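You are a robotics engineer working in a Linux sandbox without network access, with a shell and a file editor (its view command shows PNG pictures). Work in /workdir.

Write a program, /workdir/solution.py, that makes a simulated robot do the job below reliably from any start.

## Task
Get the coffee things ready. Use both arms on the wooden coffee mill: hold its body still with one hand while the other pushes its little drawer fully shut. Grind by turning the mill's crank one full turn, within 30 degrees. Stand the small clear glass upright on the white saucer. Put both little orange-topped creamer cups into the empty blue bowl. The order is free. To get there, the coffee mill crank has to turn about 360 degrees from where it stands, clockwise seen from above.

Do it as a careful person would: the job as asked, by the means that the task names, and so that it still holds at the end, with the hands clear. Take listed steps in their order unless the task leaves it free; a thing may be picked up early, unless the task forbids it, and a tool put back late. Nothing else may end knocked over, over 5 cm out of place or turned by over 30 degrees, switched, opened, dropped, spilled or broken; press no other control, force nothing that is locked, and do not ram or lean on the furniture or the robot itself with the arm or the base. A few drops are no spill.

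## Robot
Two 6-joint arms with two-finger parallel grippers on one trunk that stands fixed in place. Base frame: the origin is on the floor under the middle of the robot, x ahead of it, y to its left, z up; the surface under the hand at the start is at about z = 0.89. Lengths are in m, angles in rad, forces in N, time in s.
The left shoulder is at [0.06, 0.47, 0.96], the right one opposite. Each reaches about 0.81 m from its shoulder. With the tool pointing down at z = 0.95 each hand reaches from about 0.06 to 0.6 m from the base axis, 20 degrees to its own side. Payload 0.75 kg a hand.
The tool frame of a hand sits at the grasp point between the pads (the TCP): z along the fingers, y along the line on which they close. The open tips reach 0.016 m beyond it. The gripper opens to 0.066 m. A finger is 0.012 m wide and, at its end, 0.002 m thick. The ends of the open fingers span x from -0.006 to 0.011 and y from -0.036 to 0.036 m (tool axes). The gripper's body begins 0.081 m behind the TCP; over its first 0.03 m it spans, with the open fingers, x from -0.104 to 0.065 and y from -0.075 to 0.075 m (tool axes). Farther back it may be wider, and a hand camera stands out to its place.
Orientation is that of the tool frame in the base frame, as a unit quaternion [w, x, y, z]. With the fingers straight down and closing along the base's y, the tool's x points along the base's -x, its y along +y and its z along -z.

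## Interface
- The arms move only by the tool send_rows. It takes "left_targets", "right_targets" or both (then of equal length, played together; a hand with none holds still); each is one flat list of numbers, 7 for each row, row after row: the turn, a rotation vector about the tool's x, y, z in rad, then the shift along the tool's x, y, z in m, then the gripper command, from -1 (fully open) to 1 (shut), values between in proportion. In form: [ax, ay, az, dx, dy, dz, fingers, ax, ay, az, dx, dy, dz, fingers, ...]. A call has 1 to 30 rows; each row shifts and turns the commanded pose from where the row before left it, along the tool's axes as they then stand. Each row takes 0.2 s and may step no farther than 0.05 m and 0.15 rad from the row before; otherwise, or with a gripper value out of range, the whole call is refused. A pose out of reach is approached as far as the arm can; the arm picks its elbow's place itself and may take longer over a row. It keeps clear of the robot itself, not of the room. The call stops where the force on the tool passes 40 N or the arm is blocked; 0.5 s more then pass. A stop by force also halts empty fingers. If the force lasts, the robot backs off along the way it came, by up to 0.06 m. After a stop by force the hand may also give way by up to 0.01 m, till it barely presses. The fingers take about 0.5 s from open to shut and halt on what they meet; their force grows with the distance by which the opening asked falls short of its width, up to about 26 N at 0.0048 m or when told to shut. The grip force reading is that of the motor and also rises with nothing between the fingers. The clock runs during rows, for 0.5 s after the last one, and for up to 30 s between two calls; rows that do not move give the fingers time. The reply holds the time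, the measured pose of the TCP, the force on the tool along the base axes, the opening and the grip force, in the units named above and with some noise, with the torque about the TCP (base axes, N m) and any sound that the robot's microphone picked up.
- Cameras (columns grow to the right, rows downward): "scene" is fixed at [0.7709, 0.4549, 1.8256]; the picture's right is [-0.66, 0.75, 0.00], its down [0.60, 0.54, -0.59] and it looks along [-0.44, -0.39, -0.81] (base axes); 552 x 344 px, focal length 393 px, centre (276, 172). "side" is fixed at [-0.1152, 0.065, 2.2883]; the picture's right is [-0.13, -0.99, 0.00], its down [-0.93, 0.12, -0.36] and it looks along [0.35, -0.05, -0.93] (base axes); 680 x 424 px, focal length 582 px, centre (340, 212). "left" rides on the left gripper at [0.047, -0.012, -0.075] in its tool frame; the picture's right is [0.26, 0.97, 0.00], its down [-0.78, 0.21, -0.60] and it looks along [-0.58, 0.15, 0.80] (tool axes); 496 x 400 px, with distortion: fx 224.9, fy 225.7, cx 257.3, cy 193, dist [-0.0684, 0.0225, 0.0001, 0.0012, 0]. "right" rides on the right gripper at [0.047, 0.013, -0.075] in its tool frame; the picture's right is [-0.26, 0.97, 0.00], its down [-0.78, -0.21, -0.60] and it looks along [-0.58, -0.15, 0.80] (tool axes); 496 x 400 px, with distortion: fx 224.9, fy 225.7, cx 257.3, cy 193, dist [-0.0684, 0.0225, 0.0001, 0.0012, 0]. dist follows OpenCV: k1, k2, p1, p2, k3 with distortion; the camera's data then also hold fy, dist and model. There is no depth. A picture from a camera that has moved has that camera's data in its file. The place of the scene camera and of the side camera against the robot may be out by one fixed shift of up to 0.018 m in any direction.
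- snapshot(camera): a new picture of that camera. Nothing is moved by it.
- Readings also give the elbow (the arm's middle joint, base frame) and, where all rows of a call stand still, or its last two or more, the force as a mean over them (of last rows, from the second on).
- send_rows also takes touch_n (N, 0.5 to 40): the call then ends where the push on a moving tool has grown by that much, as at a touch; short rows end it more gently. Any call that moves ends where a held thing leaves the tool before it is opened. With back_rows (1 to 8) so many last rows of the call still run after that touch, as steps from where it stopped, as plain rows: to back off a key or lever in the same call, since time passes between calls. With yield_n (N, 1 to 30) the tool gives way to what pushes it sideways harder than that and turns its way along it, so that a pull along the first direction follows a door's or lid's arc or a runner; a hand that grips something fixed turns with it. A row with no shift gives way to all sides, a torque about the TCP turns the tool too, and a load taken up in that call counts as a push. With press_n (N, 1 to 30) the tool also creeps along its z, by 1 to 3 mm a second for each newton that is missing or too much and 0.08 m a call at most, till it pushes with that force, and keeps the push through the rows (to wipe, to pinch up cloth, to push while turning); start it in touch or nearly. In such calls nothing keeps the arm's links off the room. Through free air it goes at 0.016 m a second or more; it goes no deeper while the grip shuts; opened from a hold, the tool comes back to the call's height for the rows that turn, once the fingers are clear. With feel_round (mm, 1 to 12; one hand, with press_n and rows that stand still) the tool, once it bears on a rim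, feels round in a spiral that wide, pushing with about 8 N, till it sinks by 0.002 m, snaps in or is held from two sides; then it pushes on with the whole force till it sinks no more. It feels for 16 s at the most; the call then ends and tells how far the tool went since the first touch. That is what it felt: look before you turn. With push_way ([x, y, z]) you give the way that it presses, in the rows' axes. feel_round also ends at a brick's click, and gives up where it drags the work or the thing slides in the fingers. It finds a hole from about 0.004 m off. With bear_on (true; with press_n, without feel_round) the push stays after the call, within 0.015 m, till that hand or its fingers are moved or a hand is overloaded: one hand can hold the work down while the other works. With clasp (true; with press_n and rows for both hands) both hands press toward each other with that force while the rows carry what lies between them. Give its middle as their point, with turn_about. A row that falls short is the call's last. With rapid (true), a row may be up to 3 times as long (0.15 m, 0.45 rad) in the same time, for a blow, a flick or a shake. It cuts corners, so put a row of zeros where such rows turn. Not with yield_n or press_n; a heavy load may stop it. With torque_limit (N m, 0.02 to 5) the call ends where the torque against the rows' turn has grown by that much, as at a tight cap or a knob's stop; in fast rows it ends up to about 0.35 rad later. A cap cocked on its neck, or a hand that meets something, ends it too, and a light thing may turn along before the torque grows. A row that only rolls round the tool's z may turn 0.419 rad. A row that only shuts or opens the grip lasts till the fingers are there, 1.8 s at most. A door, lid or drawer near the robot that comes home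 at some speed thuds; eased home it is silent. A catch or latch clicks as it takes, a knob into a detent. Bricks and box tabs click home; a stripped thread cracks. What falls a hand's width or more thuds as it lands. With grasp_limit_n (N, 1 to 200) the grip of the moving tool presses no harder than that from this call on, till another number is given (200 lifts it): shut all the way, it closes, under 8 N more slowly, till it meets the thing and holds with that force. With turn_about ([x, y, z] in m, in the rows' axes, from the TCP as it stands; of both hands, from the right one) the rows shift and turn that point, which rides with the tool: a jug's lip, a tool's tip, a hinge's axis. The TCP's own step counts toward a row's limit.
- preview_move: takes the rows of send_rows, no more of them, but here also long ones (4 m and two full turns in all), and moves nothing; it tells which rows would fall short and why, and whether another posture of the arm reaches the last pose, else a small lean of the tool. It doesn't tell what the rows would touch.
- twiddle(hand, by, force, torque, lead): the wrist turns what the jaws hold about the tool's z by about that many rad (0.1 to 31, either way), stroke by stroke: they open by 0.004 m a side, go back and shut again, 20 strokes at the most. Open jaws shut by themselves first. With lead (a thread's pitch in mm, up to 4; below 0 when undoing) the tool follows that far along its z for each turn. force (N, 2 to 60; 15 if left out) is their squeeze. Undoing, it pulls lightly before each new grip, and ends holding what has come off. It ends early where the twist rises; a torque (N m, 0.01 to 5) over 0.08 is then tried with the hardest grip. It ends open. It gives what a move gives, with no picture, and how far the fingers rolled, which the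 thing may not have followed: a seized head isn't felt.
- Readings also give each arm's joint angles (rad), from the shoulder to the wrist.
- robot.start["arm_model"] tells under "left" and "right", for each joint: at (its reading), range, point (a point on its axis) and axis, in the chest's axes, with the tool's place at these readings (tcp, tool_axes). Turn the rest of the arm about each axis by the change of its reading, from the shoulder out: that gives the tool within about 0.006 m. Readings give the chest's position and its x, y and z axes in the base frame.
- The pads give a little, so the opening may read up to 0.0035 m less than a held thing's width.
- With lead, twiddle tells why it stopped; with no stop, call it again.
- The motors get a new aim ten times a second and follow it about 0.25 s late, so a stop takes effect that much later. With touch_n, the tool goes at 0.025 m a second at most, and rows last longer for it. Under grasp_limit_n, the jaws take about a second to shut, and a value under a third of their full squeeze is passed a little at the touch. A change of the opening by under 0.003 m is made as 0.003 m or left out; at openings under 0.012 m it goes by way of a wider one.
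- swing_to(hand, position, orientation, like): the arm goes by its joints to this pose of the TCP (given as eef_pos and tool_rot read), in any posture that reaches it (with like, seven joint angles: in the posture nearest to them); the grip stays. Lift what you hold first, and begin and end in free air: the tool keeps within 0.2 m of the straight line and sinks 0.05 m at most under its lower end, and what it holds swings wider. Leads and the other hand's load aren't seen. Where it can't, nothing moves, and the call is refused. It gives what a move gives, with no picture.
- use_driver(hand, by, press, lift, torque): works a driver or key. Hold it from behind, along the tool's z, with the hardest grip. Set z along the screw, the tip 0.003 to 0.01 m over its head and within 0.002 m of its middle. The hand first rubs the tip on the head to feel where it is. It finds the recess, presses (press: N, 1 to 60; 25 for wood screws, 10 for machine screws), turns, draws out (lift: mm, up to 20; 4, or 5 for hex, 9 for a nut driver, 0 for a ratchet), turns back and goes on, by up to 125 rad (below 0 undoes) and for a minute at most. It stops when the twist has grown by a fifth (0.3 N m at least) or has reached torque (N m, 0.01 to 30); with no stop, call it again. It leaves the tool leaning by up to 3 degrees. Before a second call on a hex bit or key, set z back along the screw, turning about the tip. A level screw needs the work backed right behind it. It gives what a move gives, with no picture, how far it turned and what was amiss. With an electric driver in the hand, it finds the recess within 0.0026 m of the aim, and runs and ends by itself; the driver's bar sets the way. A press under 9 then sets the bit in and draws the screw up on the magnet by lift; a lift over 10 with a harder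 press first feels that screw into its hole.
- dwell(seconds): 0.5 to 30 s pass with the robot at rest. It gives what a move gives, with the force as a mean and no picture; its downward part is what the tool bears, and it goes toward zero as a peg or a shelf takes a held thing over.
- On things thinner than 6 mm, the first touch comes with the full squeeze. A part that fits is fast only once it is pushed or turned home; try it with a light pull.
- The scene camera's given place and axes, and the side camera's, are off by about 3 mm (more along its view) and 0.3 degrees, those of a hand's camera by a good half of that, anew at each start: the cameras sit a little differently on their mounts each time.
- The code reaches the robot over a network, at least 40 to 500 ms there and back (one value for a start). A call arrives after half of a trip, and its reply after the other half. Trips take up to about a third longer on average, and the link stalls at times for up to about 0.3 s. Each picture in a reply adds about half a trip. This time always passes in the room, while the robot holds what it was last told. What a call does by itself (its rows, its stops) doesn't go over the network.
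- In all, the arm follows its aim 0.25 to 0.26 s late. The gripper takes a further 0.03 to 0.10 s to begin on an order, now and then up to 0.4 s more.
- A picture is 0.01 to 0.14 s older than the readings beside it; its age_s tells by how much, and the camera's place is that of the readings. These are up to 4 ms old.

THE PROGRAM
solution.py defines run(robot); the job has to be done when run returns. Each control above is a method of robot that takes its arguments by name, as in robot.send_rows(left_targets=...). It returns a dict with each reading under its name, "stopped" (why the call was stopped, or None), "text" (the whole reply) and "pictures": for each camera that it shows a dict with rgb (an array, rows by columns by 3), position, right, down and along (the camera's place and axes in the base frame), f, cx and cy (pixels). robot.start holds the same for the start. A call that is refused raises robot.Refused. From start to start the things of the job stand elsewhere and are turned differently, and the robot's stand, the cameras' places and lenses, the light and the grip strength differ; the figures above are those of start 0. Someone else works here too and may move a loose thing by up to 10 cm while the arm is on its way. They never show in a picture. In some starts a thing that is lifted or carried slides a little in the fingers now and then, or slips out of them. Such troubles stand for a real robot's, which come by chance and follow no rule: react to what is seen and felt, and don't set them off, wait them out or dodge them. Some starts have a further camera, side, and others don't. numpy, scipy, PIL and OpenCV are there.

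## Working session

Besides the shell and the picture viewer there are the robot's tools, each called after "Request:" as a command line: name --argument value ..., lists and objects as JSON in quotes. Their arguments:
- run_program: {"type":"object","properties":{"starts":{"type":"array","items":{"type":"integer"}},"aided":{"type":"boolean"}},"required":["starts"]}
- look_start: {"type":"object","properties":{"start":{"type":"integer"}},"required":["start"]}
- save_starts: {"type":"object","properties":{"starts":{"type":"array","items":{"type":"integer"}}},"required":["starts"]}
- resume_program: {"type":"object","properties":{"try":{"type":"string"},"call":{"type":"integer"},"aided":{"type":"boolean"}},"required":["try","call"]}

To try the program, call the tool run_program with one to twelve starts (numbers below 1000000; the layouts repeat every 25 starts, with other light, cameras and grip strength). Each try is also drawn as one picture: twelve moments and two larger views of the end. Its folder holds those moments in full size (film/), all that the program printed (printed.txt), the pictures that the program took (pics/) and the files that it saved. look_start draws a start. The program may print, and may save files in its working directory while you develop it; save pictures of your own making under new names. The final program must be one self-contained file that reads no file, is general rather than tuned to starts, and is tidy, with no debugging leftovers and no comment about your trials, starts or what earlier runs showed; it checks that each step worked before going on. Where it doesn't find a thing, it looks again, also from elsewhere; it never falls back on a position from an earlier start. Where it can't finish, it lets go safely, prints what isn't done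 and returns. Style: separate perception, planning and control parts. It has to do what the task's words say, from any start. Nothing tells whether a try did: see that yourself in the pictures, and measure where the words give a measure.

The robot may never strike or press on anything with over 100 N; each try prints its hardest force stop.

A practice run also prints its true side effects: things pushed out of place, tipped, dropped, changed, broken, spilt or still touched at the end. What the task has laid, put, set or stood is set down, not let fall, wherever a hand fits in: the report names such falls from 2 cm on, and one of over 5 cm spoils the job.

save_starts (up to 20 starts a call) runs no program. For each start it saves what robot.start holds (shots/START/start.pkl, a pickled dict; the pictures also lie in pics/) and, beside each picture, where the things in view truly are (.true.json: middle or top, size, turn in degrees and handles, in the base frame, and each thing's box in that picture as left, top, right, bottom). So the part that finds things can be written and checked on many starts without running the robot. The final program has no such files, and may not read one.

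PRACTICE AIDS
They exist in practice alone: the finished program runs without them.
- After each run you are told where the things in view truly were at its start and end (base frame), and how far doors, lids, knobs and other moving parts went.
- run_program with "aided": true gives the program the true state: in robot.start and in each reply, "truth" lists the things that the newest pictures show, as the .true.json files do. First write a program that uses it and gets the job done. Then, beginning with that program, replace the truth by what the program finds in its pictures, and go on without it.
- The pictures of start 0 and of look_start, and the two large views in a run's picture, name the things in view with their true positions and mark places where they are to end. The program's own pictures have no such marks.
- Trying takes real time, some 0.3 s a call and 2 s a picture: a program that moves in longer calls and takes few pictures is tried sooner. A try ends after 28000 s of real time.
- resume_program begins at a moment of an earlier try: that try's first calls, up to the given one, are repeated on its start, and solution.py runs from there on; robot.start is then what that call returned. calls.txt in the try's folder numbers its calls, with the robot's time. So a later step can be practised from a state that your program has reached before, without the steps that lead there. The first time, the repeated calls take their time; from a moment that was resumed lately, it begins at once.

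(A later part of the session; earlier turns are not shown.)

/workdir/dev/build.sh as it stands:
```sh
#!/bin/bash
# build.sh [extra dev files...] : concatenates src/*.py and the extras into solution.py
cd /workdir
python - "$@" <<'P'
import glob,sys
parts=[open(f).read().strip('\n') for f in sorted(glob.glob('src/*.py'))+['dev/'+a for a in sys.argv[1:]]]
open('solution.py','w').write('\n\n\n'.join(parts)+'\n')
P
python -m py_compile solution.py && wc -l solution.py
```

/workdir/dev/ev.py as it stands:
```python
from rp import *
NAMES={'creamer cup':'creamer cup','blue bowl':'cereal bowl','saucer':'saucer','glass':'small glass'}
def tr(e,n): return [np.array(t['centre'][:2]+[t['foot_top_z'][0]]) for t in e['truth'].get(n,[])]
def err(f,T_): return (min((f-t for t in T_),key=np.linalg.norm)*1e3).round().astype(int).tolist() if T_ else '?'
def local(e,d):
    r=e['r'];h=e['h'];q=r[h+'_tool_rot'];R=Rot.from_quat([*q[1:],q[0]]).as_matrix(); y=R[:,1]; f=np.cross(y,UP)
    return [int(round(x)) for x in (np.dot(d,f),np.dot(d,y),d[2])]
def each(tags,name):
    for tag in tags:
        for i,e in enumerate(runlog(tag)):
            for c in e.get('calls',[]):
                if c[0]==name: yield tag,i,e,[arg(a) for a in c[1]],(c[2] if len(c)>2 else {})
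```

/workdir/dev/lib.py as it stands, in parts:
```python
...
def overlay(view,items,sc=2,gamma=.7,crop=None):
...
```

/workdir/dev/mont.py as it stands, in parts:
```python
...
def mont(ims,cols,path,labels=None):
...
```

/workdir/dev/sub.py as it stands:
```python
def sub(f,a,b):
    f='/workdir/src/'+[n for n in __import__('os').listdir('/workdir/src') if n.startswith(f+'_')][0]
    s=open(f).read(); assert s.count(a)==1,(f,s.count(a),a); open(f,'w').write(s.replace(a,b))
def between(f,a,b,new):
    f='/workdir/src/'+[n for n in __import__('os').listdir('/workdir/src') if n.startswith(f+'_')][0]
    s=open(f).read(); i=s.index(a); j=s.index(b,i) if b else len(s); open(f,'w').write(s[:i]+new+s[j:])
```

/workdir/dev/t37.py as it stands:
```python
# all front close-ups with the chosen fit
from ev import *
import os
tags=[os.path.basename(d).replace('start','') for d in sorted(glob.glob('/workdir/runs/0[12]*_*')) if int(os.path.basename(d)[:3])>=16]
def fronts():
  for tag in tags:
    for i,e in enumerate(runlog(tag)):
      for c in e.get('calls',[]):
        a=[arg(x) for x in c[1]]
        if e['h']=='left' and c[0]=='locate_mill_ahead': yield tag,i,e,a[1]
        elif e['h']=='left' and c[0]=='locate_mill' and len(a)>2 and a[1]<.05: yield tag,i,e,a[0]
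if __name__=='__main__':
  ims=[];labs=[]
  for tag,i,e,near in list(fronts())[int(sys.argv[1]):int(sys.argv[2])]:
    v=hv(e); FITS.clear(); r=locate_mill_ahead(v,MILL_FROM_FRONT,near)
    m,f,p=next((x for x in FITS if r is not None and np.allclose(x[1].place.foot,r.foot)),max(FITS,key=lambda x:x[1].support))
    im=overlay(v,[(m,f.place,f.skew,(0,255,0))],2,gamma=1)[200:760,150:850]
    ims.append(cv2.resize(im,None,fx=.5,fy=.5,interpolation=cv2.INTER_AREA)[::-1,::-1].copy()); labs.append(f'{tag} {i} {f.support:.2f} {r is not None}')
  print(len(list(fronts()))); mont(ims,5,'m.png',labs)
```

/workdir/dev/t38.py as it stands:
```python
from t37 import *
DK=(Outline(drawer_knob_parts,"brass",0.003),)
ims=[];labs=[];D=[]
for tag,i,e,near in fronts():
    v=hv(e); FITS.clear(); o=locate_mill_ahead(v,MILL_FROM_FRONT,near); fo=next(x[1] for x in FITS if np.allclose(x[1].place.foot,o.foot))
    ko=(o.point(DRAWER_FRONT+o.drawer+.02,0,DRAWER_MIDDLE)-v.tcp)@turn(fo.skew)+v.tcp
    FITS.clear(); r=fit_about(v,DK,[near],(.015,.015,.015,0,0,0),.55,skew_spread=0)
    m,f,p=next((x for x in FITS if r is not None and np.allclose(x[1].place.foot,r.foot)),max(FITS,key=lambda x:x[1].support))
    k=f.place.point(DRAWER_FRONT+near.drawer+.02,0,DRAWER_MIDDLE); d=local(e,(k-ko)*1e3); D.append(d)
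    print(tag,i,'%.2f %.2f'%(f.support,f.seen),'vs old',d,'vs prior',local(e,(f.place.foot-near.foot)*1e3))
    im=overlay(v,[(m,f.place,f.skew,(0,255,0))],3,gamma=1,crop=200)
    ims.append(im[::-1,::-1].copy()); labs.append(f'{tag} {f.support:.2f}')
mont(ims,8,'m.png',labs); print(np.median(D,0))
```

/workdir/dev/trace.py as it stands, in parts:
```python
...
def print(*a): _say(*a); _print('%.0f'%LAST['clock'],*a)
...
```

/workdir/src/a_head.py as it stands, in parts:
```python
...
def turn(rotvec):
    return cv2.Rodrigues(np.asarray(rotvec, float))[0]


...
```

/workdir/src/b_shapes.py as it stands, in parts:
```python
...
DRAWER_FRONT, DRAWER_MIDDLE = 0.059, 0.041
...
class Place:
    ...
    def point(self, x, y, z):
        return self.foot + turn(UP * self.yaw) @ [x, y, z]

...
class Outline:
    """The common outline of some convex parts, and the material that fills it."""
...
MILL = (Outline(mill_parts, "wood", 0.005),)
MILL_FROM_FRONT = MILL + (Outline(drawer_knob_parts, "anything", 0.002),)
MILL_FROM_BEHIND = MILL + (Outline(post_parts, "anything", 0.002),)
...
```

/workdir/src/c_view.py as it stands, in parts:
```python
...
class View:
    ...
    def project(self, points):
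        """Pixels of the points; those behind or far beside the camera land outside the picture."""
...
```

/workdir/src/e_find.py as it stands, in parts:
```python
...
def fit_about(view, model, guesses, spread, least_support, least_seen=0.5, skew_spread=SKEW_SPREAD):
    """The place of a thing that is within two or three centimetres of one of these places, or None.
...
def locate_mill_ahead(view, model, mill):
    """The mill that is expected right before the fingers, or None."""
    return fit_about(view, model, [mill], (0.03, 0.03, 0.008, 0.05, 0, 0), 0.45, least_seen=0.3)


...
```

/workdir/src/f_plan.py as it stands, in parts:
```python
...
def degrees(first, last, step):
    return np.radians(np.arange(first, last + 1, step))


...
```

View /workdir/dev/m.png

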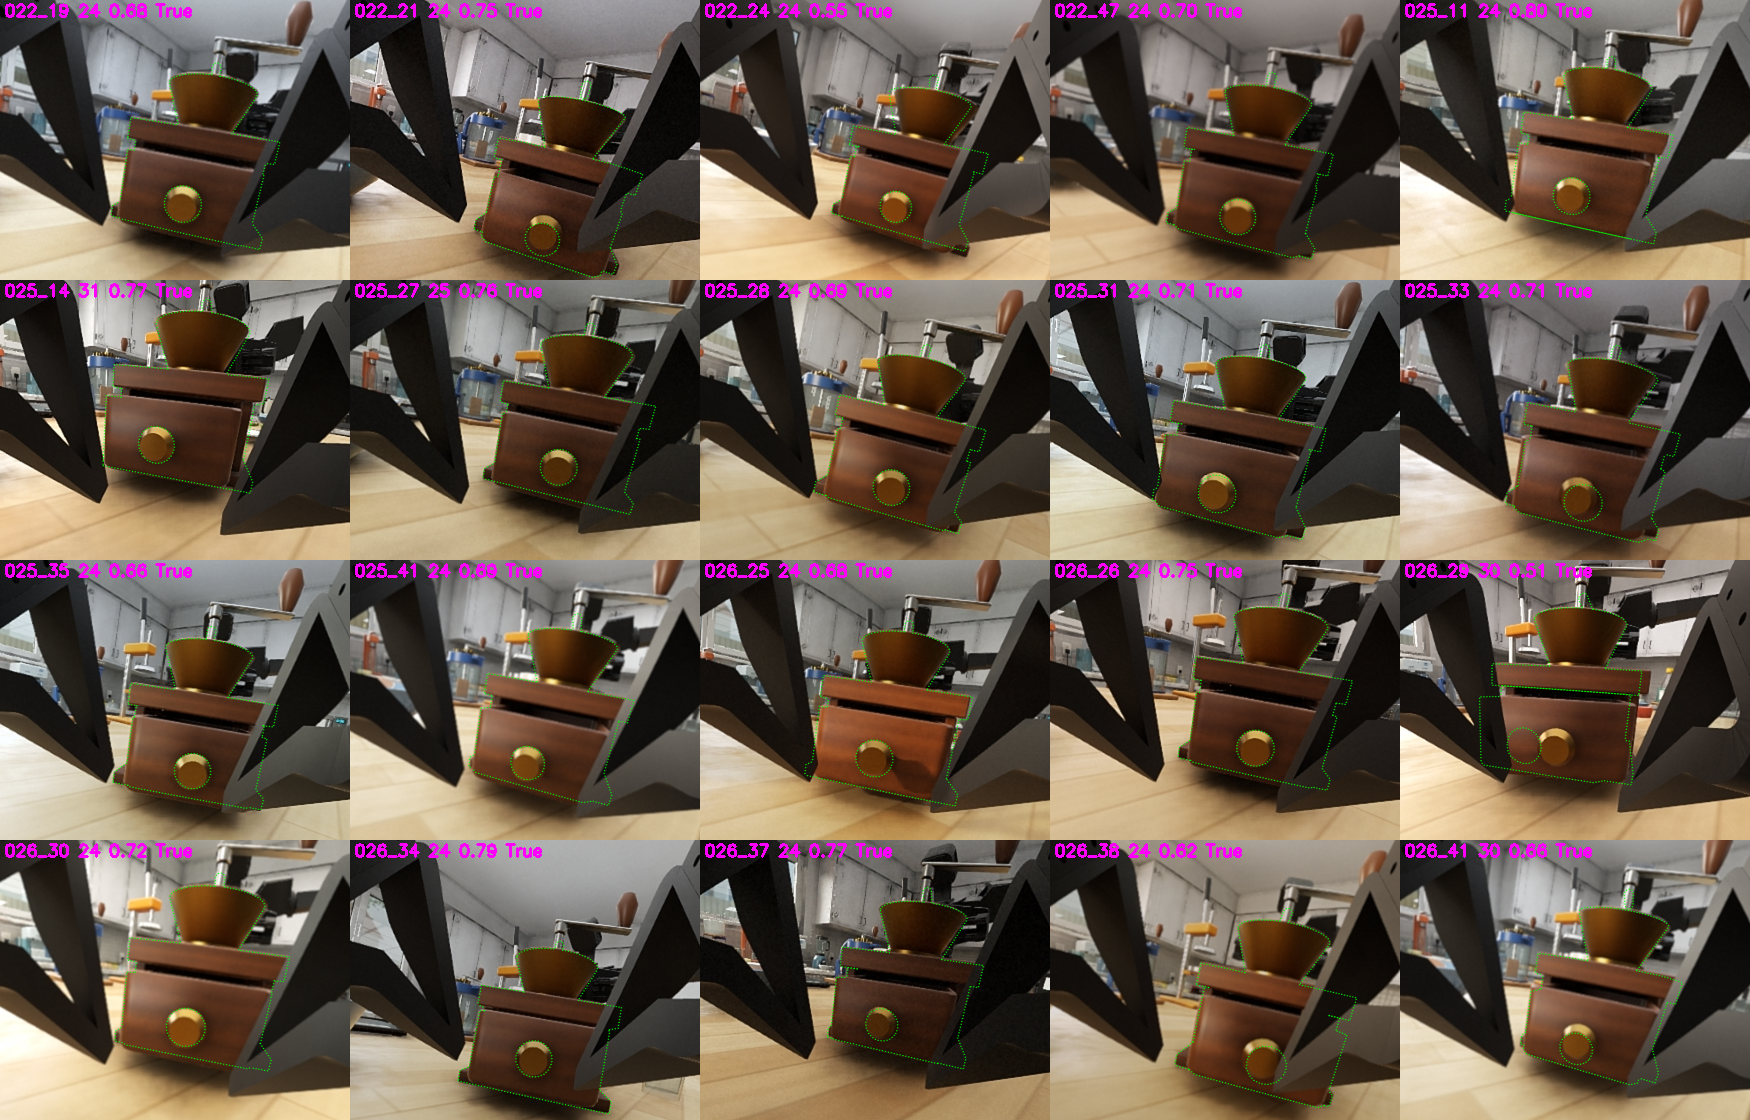

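```bash
cd /workdir/dev && sed -i 's/>=16\]/>=18]/' t37.py && sed -i 's/^    v=hv(e); FITS.clear(); o=locate_mill_ahead(v,MILL_FROM_FRONT,near); fo=/    v=hv(e); FITS.clear(); o=locate_mill_ahead(v,MILL_FROM_FRONT,near)\n    if o is None: print(tag,i,"old none"); continue\n    fo=/' t38.py && python t38.py
```

```text
018_1 18 1.00 1.00 vs old [-5, 0, 1] vs prior [5, -7, 9]
018_10 25 0.89 1.00 vs old [4, 0, 0] vs prior [2, -3, 0]
018_11 83 0.87 1.00 vs old [6, 1, -1] vs prior [7, 5, 3]
018_13 18 0.97 0.76 vs old [-6, 0, 2] vs prior [-18, -17, -4]
018_2 18 0.97 1.00 vs old [-3, 0, 1] vs prior [7, -10, 5]
018_23 81 0.89 1.00 vs old [3, 0, -1] vs prior [8, 22, -6]
018_5 22 0.95 1.00 vs old [-6, -1, 2] vs prior [-13, 3, 7]
018_7 92 0.97 1.00 vs old [-7, -1, 3] vs prior [5, -2, -9]
022_14 31 0.92 1.00 vs old [0, 0, 0] vs prior [0, 17, 16]
022_15 25 1.00 0.68 vs old [3, 0, 1] vs prior [9, -24, -6]
022_18 24 1.00 1.00 vs old [-8, 0, 2] vs prior [-8, -9, -2]
022_19 24 0.97 1.00 vs old [-6, -1, 2] vs prior [-5, -2, 2]
022_21 24 0.95 1.00 vs old [-7, 0, 8] vs prior [2, -11, -14]
022_24 24 1.00 1.00 vs old [-8, 0, 2] vs prior [18, -8, -3]
022_47 24 1.00 1.00 vs old [-6, -1, 3] vs prior [-2, -7, -2]
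025_11 24 0.92 1.00 vs old [11, 1, -1] vs prior [10, 5, 2]
025_14 31 0.95 1.00 vs old [2, 0, 0] vs prior [2, 18, 16]
025_27 25 1.00 1.00 vs old [-6, 0, 2] vs prior [2, -15, 9]
025_28 24 1.00 1.00 vs old [-2, 0, 1] vs prior [1, -7, 2]
025_31 24 0.98 1.00 vs old [-2, 0, 3] vs prior [-5, 3, -3]
025_33 24 0.97 1.00 vs old [0, 4, 4] vs prior [-2, -2, -1]
025_35 24 1.00 1.00 vs old [-6, 0, 2] vs prior [0, -6, -5]
025_41 24 0.97 1.00 vs old [-8, -1, 2] vs prior [0, 3, -8]
026_25 24 0.97 1.00 vs old [6, 1, -1] vs prior [8, 4, 1]
026_26 24 0.95 1.00 vs old [-5, 0, 2] vs prior [-1, -12, 8]
026_29 30 1.00 1.00 vs old [0, -19, 4] vs prior [-5, 14, 4]
026_30 24 0.93 1.00 vs old [-6, -1, 2] vs prior [-12, 0, 6]
026_34 24 0.97 1.00 vs old [24, 1, -5] vs prior [30, -2, -6]
026_37 24 0.94 1.00 vs old [4, 1, 1] vs prior [25, 6, 1]
026_38 24 1.00 0.70 vs old [-6, 3, 6] vs prior [-12, -18, -2]
026_41 30 1.00 1.00 vs old [-9, -1, 9] vs prior [4, 3, -6]
[-5.  0.  2.]
```

View /workdir/dev/m.png

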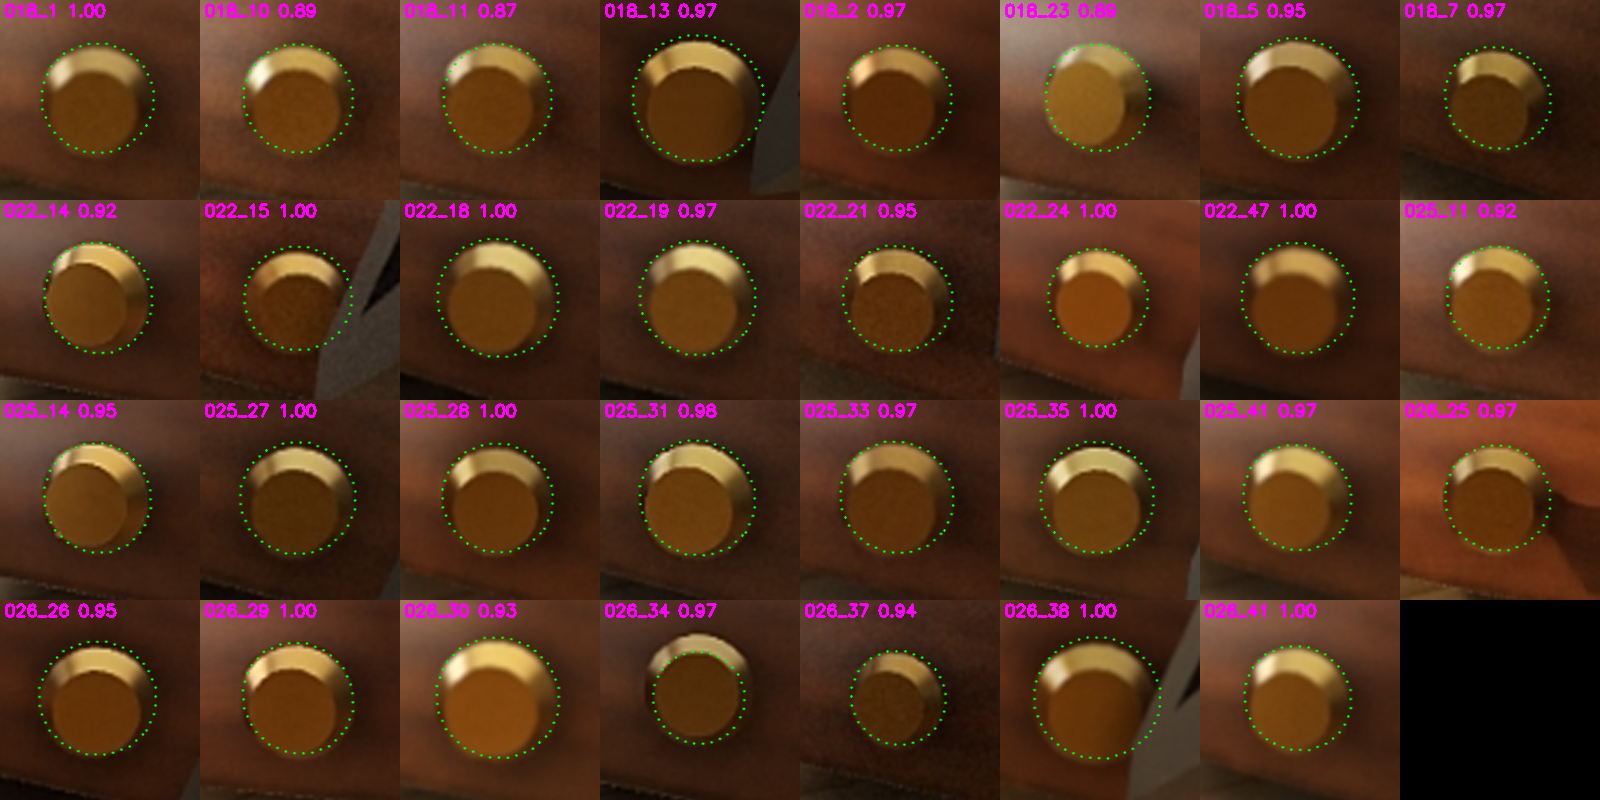

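```bash
cd /workdir/dev && python - <<'E'
from sub import *
sub('b','MILL_FROM_FRONT = MILL + (Outline(drawer_knob_parts, "anything", 0.002),)','MILL_FROM_FRONT = (Outline(drawer_knob_parts, "brass", 0.003),) + MILL')
E
cat > t38.py <<'E'
from t37 import *
DK=(Outline(drawer_knob_parts,"brass",0.003),); OLD=MILL + (Outline(drawer_knob_parts, "anything", 0.002),)
def knob_of(v,model,near):
    FITS.clear(); o=locate_mill_ahead(v,model,near) if model is not DK else fit_about(v,DK,[near],(.015,.015,.015,0,0,0),.55,skew_spread=0)
    if o is None: return np.zeros(3),FITS[0][1]
    fo=next(x[1] for x in FITS if np.allclose(x[1].place.foot,o.foot))
    return (o.point(DRAWER_FRONT+o.drawer+.02,0,DRAWER_MIDDLE)-v.tcp)@turn(fo.skew)+v.tcp,fo
for tag,i,e,near in fronts():
    v=hv(e); ko,fo=knob_of(v,OLD,near); kk,fk=knob_of(v,DK,near); kn,fn=knob_of(v,MILL_FROM_FRONT,near)
    print(tag,i,'%.2f>%.2f'%(fo.support,fn.support),'vs old',local(e,(kn-ko)*1e3),'px vs knob',(v.project(kn)-v.project(kk)).round().astype(int),'sk',np.degrees(fn.skew).round(1),'yaw %.0f'%np.degrees(fn.place.yaw),err(fn.place.foot,tr(e,'hand coffee mill')))
E
python t38.py
```

```text
018_1 18 0.68>0.75 vs old [-4, 0, 1] px vs knob [0 0] sk [-0.6  0.5  1. ] yaw 120 [-1, -7, 4]
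018_10 25 0.61>0.66 vs old [-1, 0, 1] px vs knob [-1  0] sk [-2.2 -0.7 -1. ] yaw 121 [0, 4, 2]
018_11 83 0.76>0.84 vs old [0, 0, 0] px vs knob [0 0] sk [-0.4 -0.  -0.6] yaw 123 [5, 7, 6]
018_13 18 0.67>0.72 vs old [-1, 0, 0] px vs knob [ 0 -1] sk [-3.2  0.6 -0.2] yaw 116 [-13, -10, -5]
018_2 18 0.66>0.72 vs old [-2, 0, 1] px vs knob [0 0] sk [-2.1  0.1  1.6] yaw 119 [-8, -13, 0]
018_23 81 0.78>0.81 vs old [0, 0, 0] px vs knob [0 0] sk [-1.4 -3.7  2. ] yaw 122 [14, 18, -3]
018_5 22 0.67>0.70 vs old [-5, -1, 1] px vs knob [0 0] sk [-1.3 -1.8  0.9] yaw 120 [2, 3, -1]
018_7 92 0.65>0.68 vs old [-1, 0, 0] px vs knob [ 0 -1] sk [-3.6  0.9  1.5] yaw 120 [1, -2, -5]
022_14 31 0.78>0.84 vs old [0, -1, 0] px vs knob [0 0] sk [ 1.8 -1.3  0.6] yaw 124 [16, 17, 7]
022_15 25 0.73>0.75 vs old [0, 0, 1] px vs knob [ 0 -1] sk [-3.8 -0.8 -0.8] yaw 118 [-14, -17, -3]
022_18 24 0.72>0.76 vs old [-1, 0, 0] px vs knob [ 0 -1] sk [-2.8  1.8  1.4] yaw 118 [-10, -5, -2]
022_19 24 0.68>0.74 vs old [-1, 0, 1] px vs knob [0 0] sk [-1.  -0.7 -0.1] yaw 121 [4, 1, -3]
022_21 24 0.75>0.70 vs old [-4, 0, 7] px vs knob [ 0 -1] sk [-3.2  2.1  1.4] yaw 117 [-11, -10, -3]
022_24 24 0.55>0.76 vs old [-6, 0, 1] px vs knob [0 0] sk [-2.6  2.5  2.2] yaw 118 [-1, -12, 0]
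022_47 24 0.70>0.76 vs old [-1, 0, 1] px vs knob [ 0 -1] sk [-1.1 -0.4 -0. ] yaw 120 [0, -6, -2]
025_11 24 0.80>0.82 vs old [0, 0, 0] px vs knob [ 0 -2] sk [-0.5 -0.6 -0.3] yaw 122 [4, 8, 7]
025_14 31 0.77>0.84 vs old [0, 0, 0] px vs knob [0 0] sk [ 1.9 -1.3  0.7] yaw 124 [16, 17, 6]
025_27 25 0.76>0.79 vs old [-1, 0, 1] px vs knob [0 0] sk [-1.9 -0.2  1. ] yaw 119 [-10, -16, -2]
025_28 24 0.69>0.74 vs old [-1, 0, 1] px vs knob [0 0] sk [-1.9  2.9 -0.6] yaw 119 [-1, 0, 5]
025_31 24 0.71>0.74 vs old [0, 1, 2] px vs knob [ 0 -1] sk [-1.2 -0.4  0.7] yaw 119 [-2, -1, 2]
025_33 24 0.71>0.78 vs old [-5, 3, 5] px vs knob [ 0 -1] sk [-1.9 -0.6 -0.2] yaw 120 [-2, 4, 3]
025_35 24 0.66>0.68 vs old [-1, 0, 0] px vs knob [ 0 -1] sk [ 0.2 -2.  -1.6] yaw 121 [5, -4, -3]
025_41 24 0.69>0.71 vs old [-1, 0, 0] px vs knob [0 0] sk [-2.1  0.4  1.4] yaw 120 [0, -1, -5]
026_25 24 0.68>0.72 vs old [0, 0, 0] px vs knob [ 0 -1] sk [-0.4 -1.6 -0.3] yaw 121 [2, 6, 6]
026_26 24 0.75>0.78 vs old [-1, 0, 1] px vs knob [0 0] sk [-0.1  0.1 -0.1] yaw 120 [-3, -7, 4]
026_29 30 0.51>0.72 vs old [2, -19, 3] px vs knob [0 0] sk [ 2.2 -5.  -2.1] yaw 123 [21, 10, -1]
026_30 24 0.72>0.74 vs old [-2, -1, 0] px vs knob [0 0] sk [-0.2 -1.9 -0. ] yaw 121 [1, 0, -2]
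026_34 24 0.79>0.83 vs old [-1, 0, 0] px vs knob [0 4] sk [-0.2 -1.7 -0.4] yaw 121 [4, -4, 2]
026_37 24 0.77>0.80 vs old [-2, 0, 1] px vs knob [-1 -2] sk [-0.8 -2.   2. ] yaw 123 [8, 6, 4]
026_38 24 0.62>0.63 vs old [0, 3, 4] px vs knob [0 0] sk [-2.9  0.3 -0.1] yaw 117 [-10, -12, -5]
026_41 30 0.66>0.72 vs old [-4, -1, 7] px vs knob [0 0] sk [-1.8  0.   1.5] yaw 120 [1, -2, -4]
```

```bash
cd /workdir/dev && cat > t39.py <<'E'
from t37 import *
ims=[];labs=[]
for tag,i,e,a,k in list(each([t for t in tags if t>='022'],'locate_mill_ahead'))[-int(sys.argv[1]):]:
    if a[0] is not MILL_FROM_BEHIND: continue
    v=hv(e); FITS.clear(); r=locate_mill_ahead(v,*a)
    m,f,p=next((x for x in FITS if r is not None and np.allclose(x[1].place.foot,r.foot)),max(FITS,key=lambda x:x[1].support))
    im=overlay(v,[(m,f.place,f.skew,(0,255,0))],2,gamma=1)[100:660,150:850]
    ims.append(cv2.resize(im,None,fx=.6,fy=.6,interpolation=cv2.INTER_AREA)[::-1,::-1].copy()); labs.append(f'{tag} {i} {f.support:.2f} {r is not None}')
mont(ims,4,'m.png',labs)
E
python t39.py 32
```

```text
(no output)
```

View /workdir/dev/m.png

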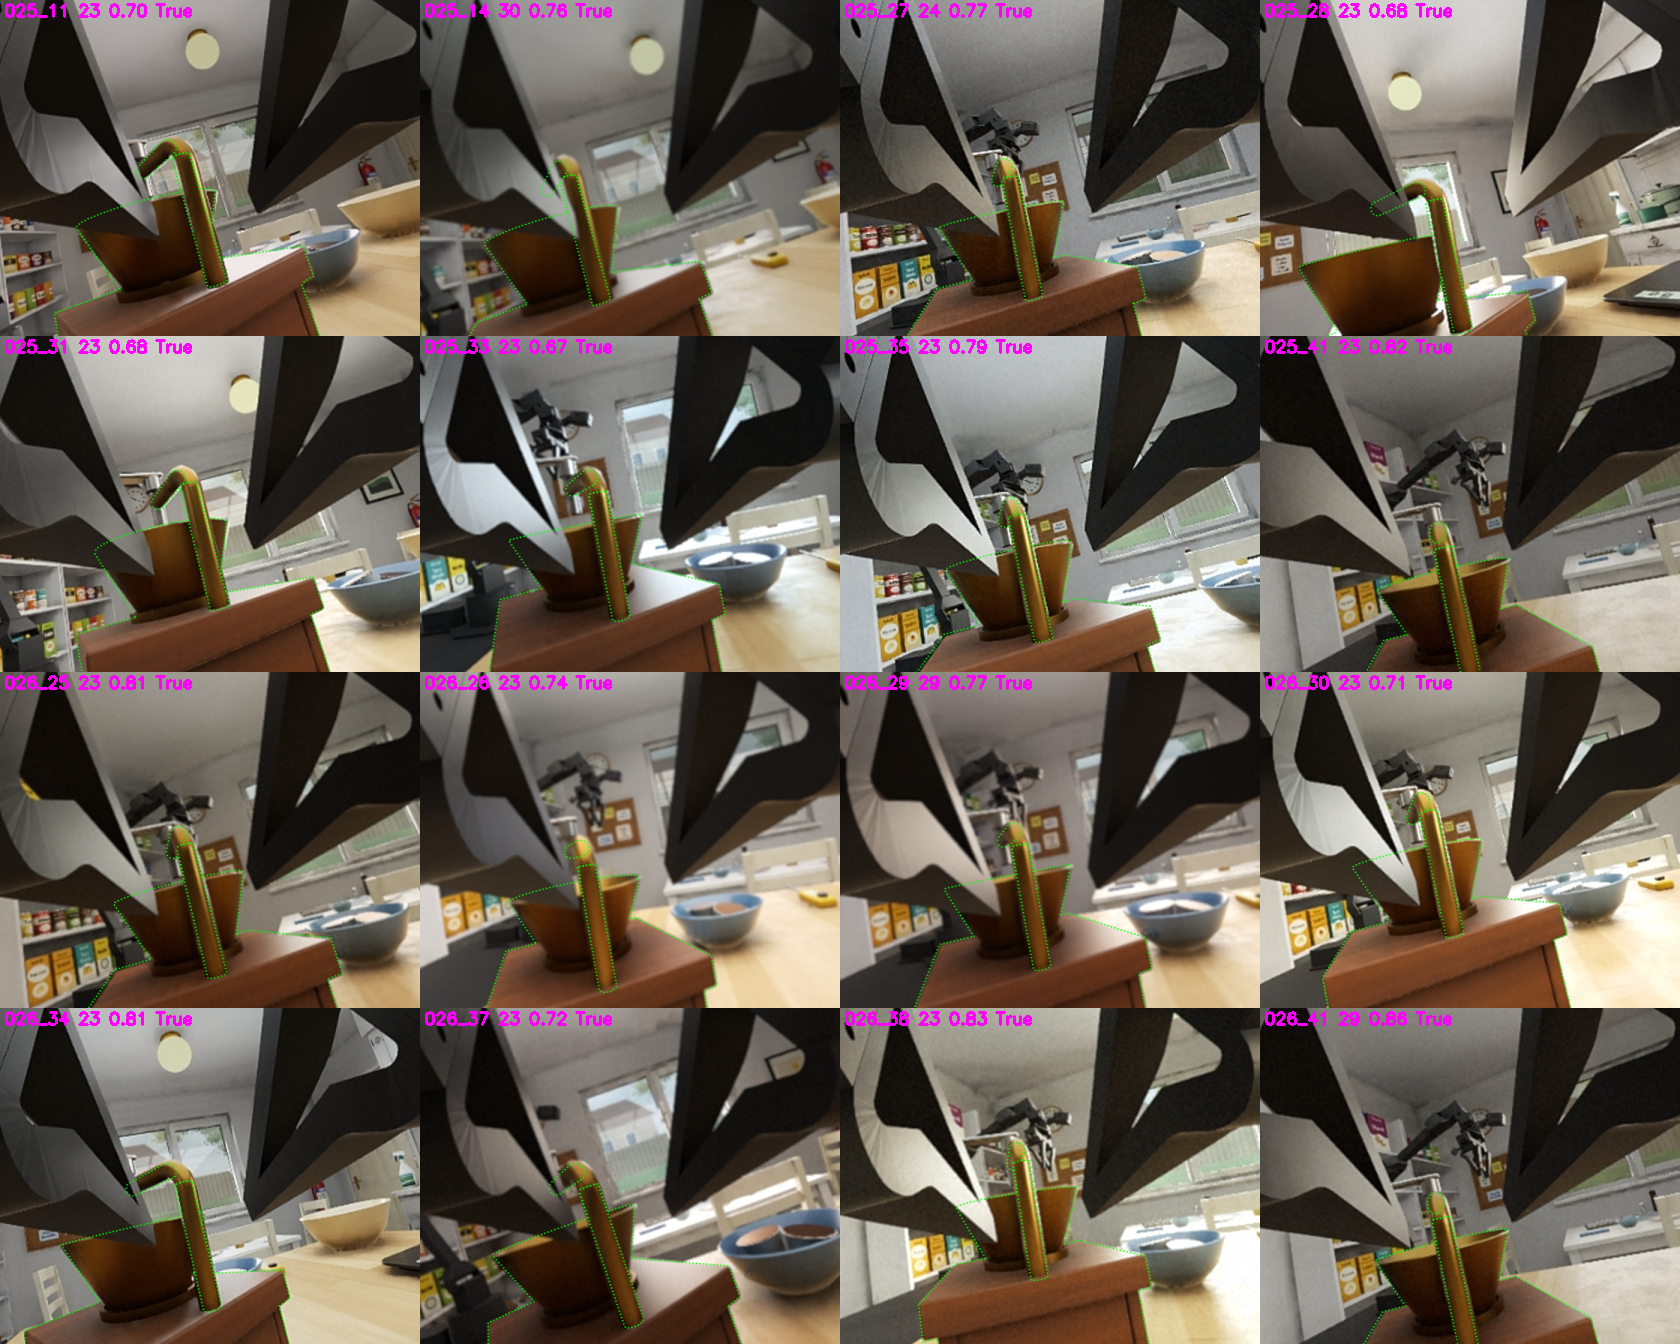

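```bash
cd /workdir/dev && python - <<'E'
from sub import *
sub('e','(0.03, 0.03, 0.008, 0.05, 0, 0), 0.45, least_seen=0.3)','(0.03, 0.03, 0.008, 0.05, 0, 0), 0.55, least_seen=0.3)')
E
cd .. && dev/build.sh hook.py trace.py; cat dev/t11.py
```

```text
1912 solution.py
from lib import *
t0=time.time(); R={}
NAMES={'creamer cup':'creamer cup','blue bowl':'cereal bowl','saucer':'saucer','glass':'small glass'}
for i in starts()[int(sys.argv[1])::2]:
  s,th=load(i); tr=T(th,'hand coffee mill')[0]
  for cams in (('scene',),('scene','side')):
    V=[View(s['pictures'][c]) for c in cams]; m=find_mill(V)
    if m is None or level_distance(m.foot,tr)>.035 or abs(wrap(m.yaw-np.radians(120)))>.05: print(i,cams,'mill',m); continue
    for v in V:
        for p in outline_corners(MILL[0],m): v.hide(p,1)
    sc=Scene(); sc.mill=m
    for kind,feet in sc.feet.items():
        k=kind.count; n=NAMES[kind.name]
        F=find_round(V,kind,k+1,sc.taken(kind)); tr_=T(th,n)
        d=[min(level_distance(f,t) for t in tr_) for f,_ in F]
        feet+=[f for f,_ in F[:k]]
        R.setdefault((n,len(cams)),[]).append((max(d[:k]),F[k-1][1],F[k][1] if len(F)>k else 0))
        if max(d[:k])>.035 : print(i,len(cams),n,[(f[:2].round(2).tolist(),round(float(s),2),round(x,3)) for (f,s),x in zip(F,d)])
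print(time.time()-t0)
for c in R: print(c,np.percentile(R[c],[0,10,50,90,100],axis=0).round(3).T.tolist())
```

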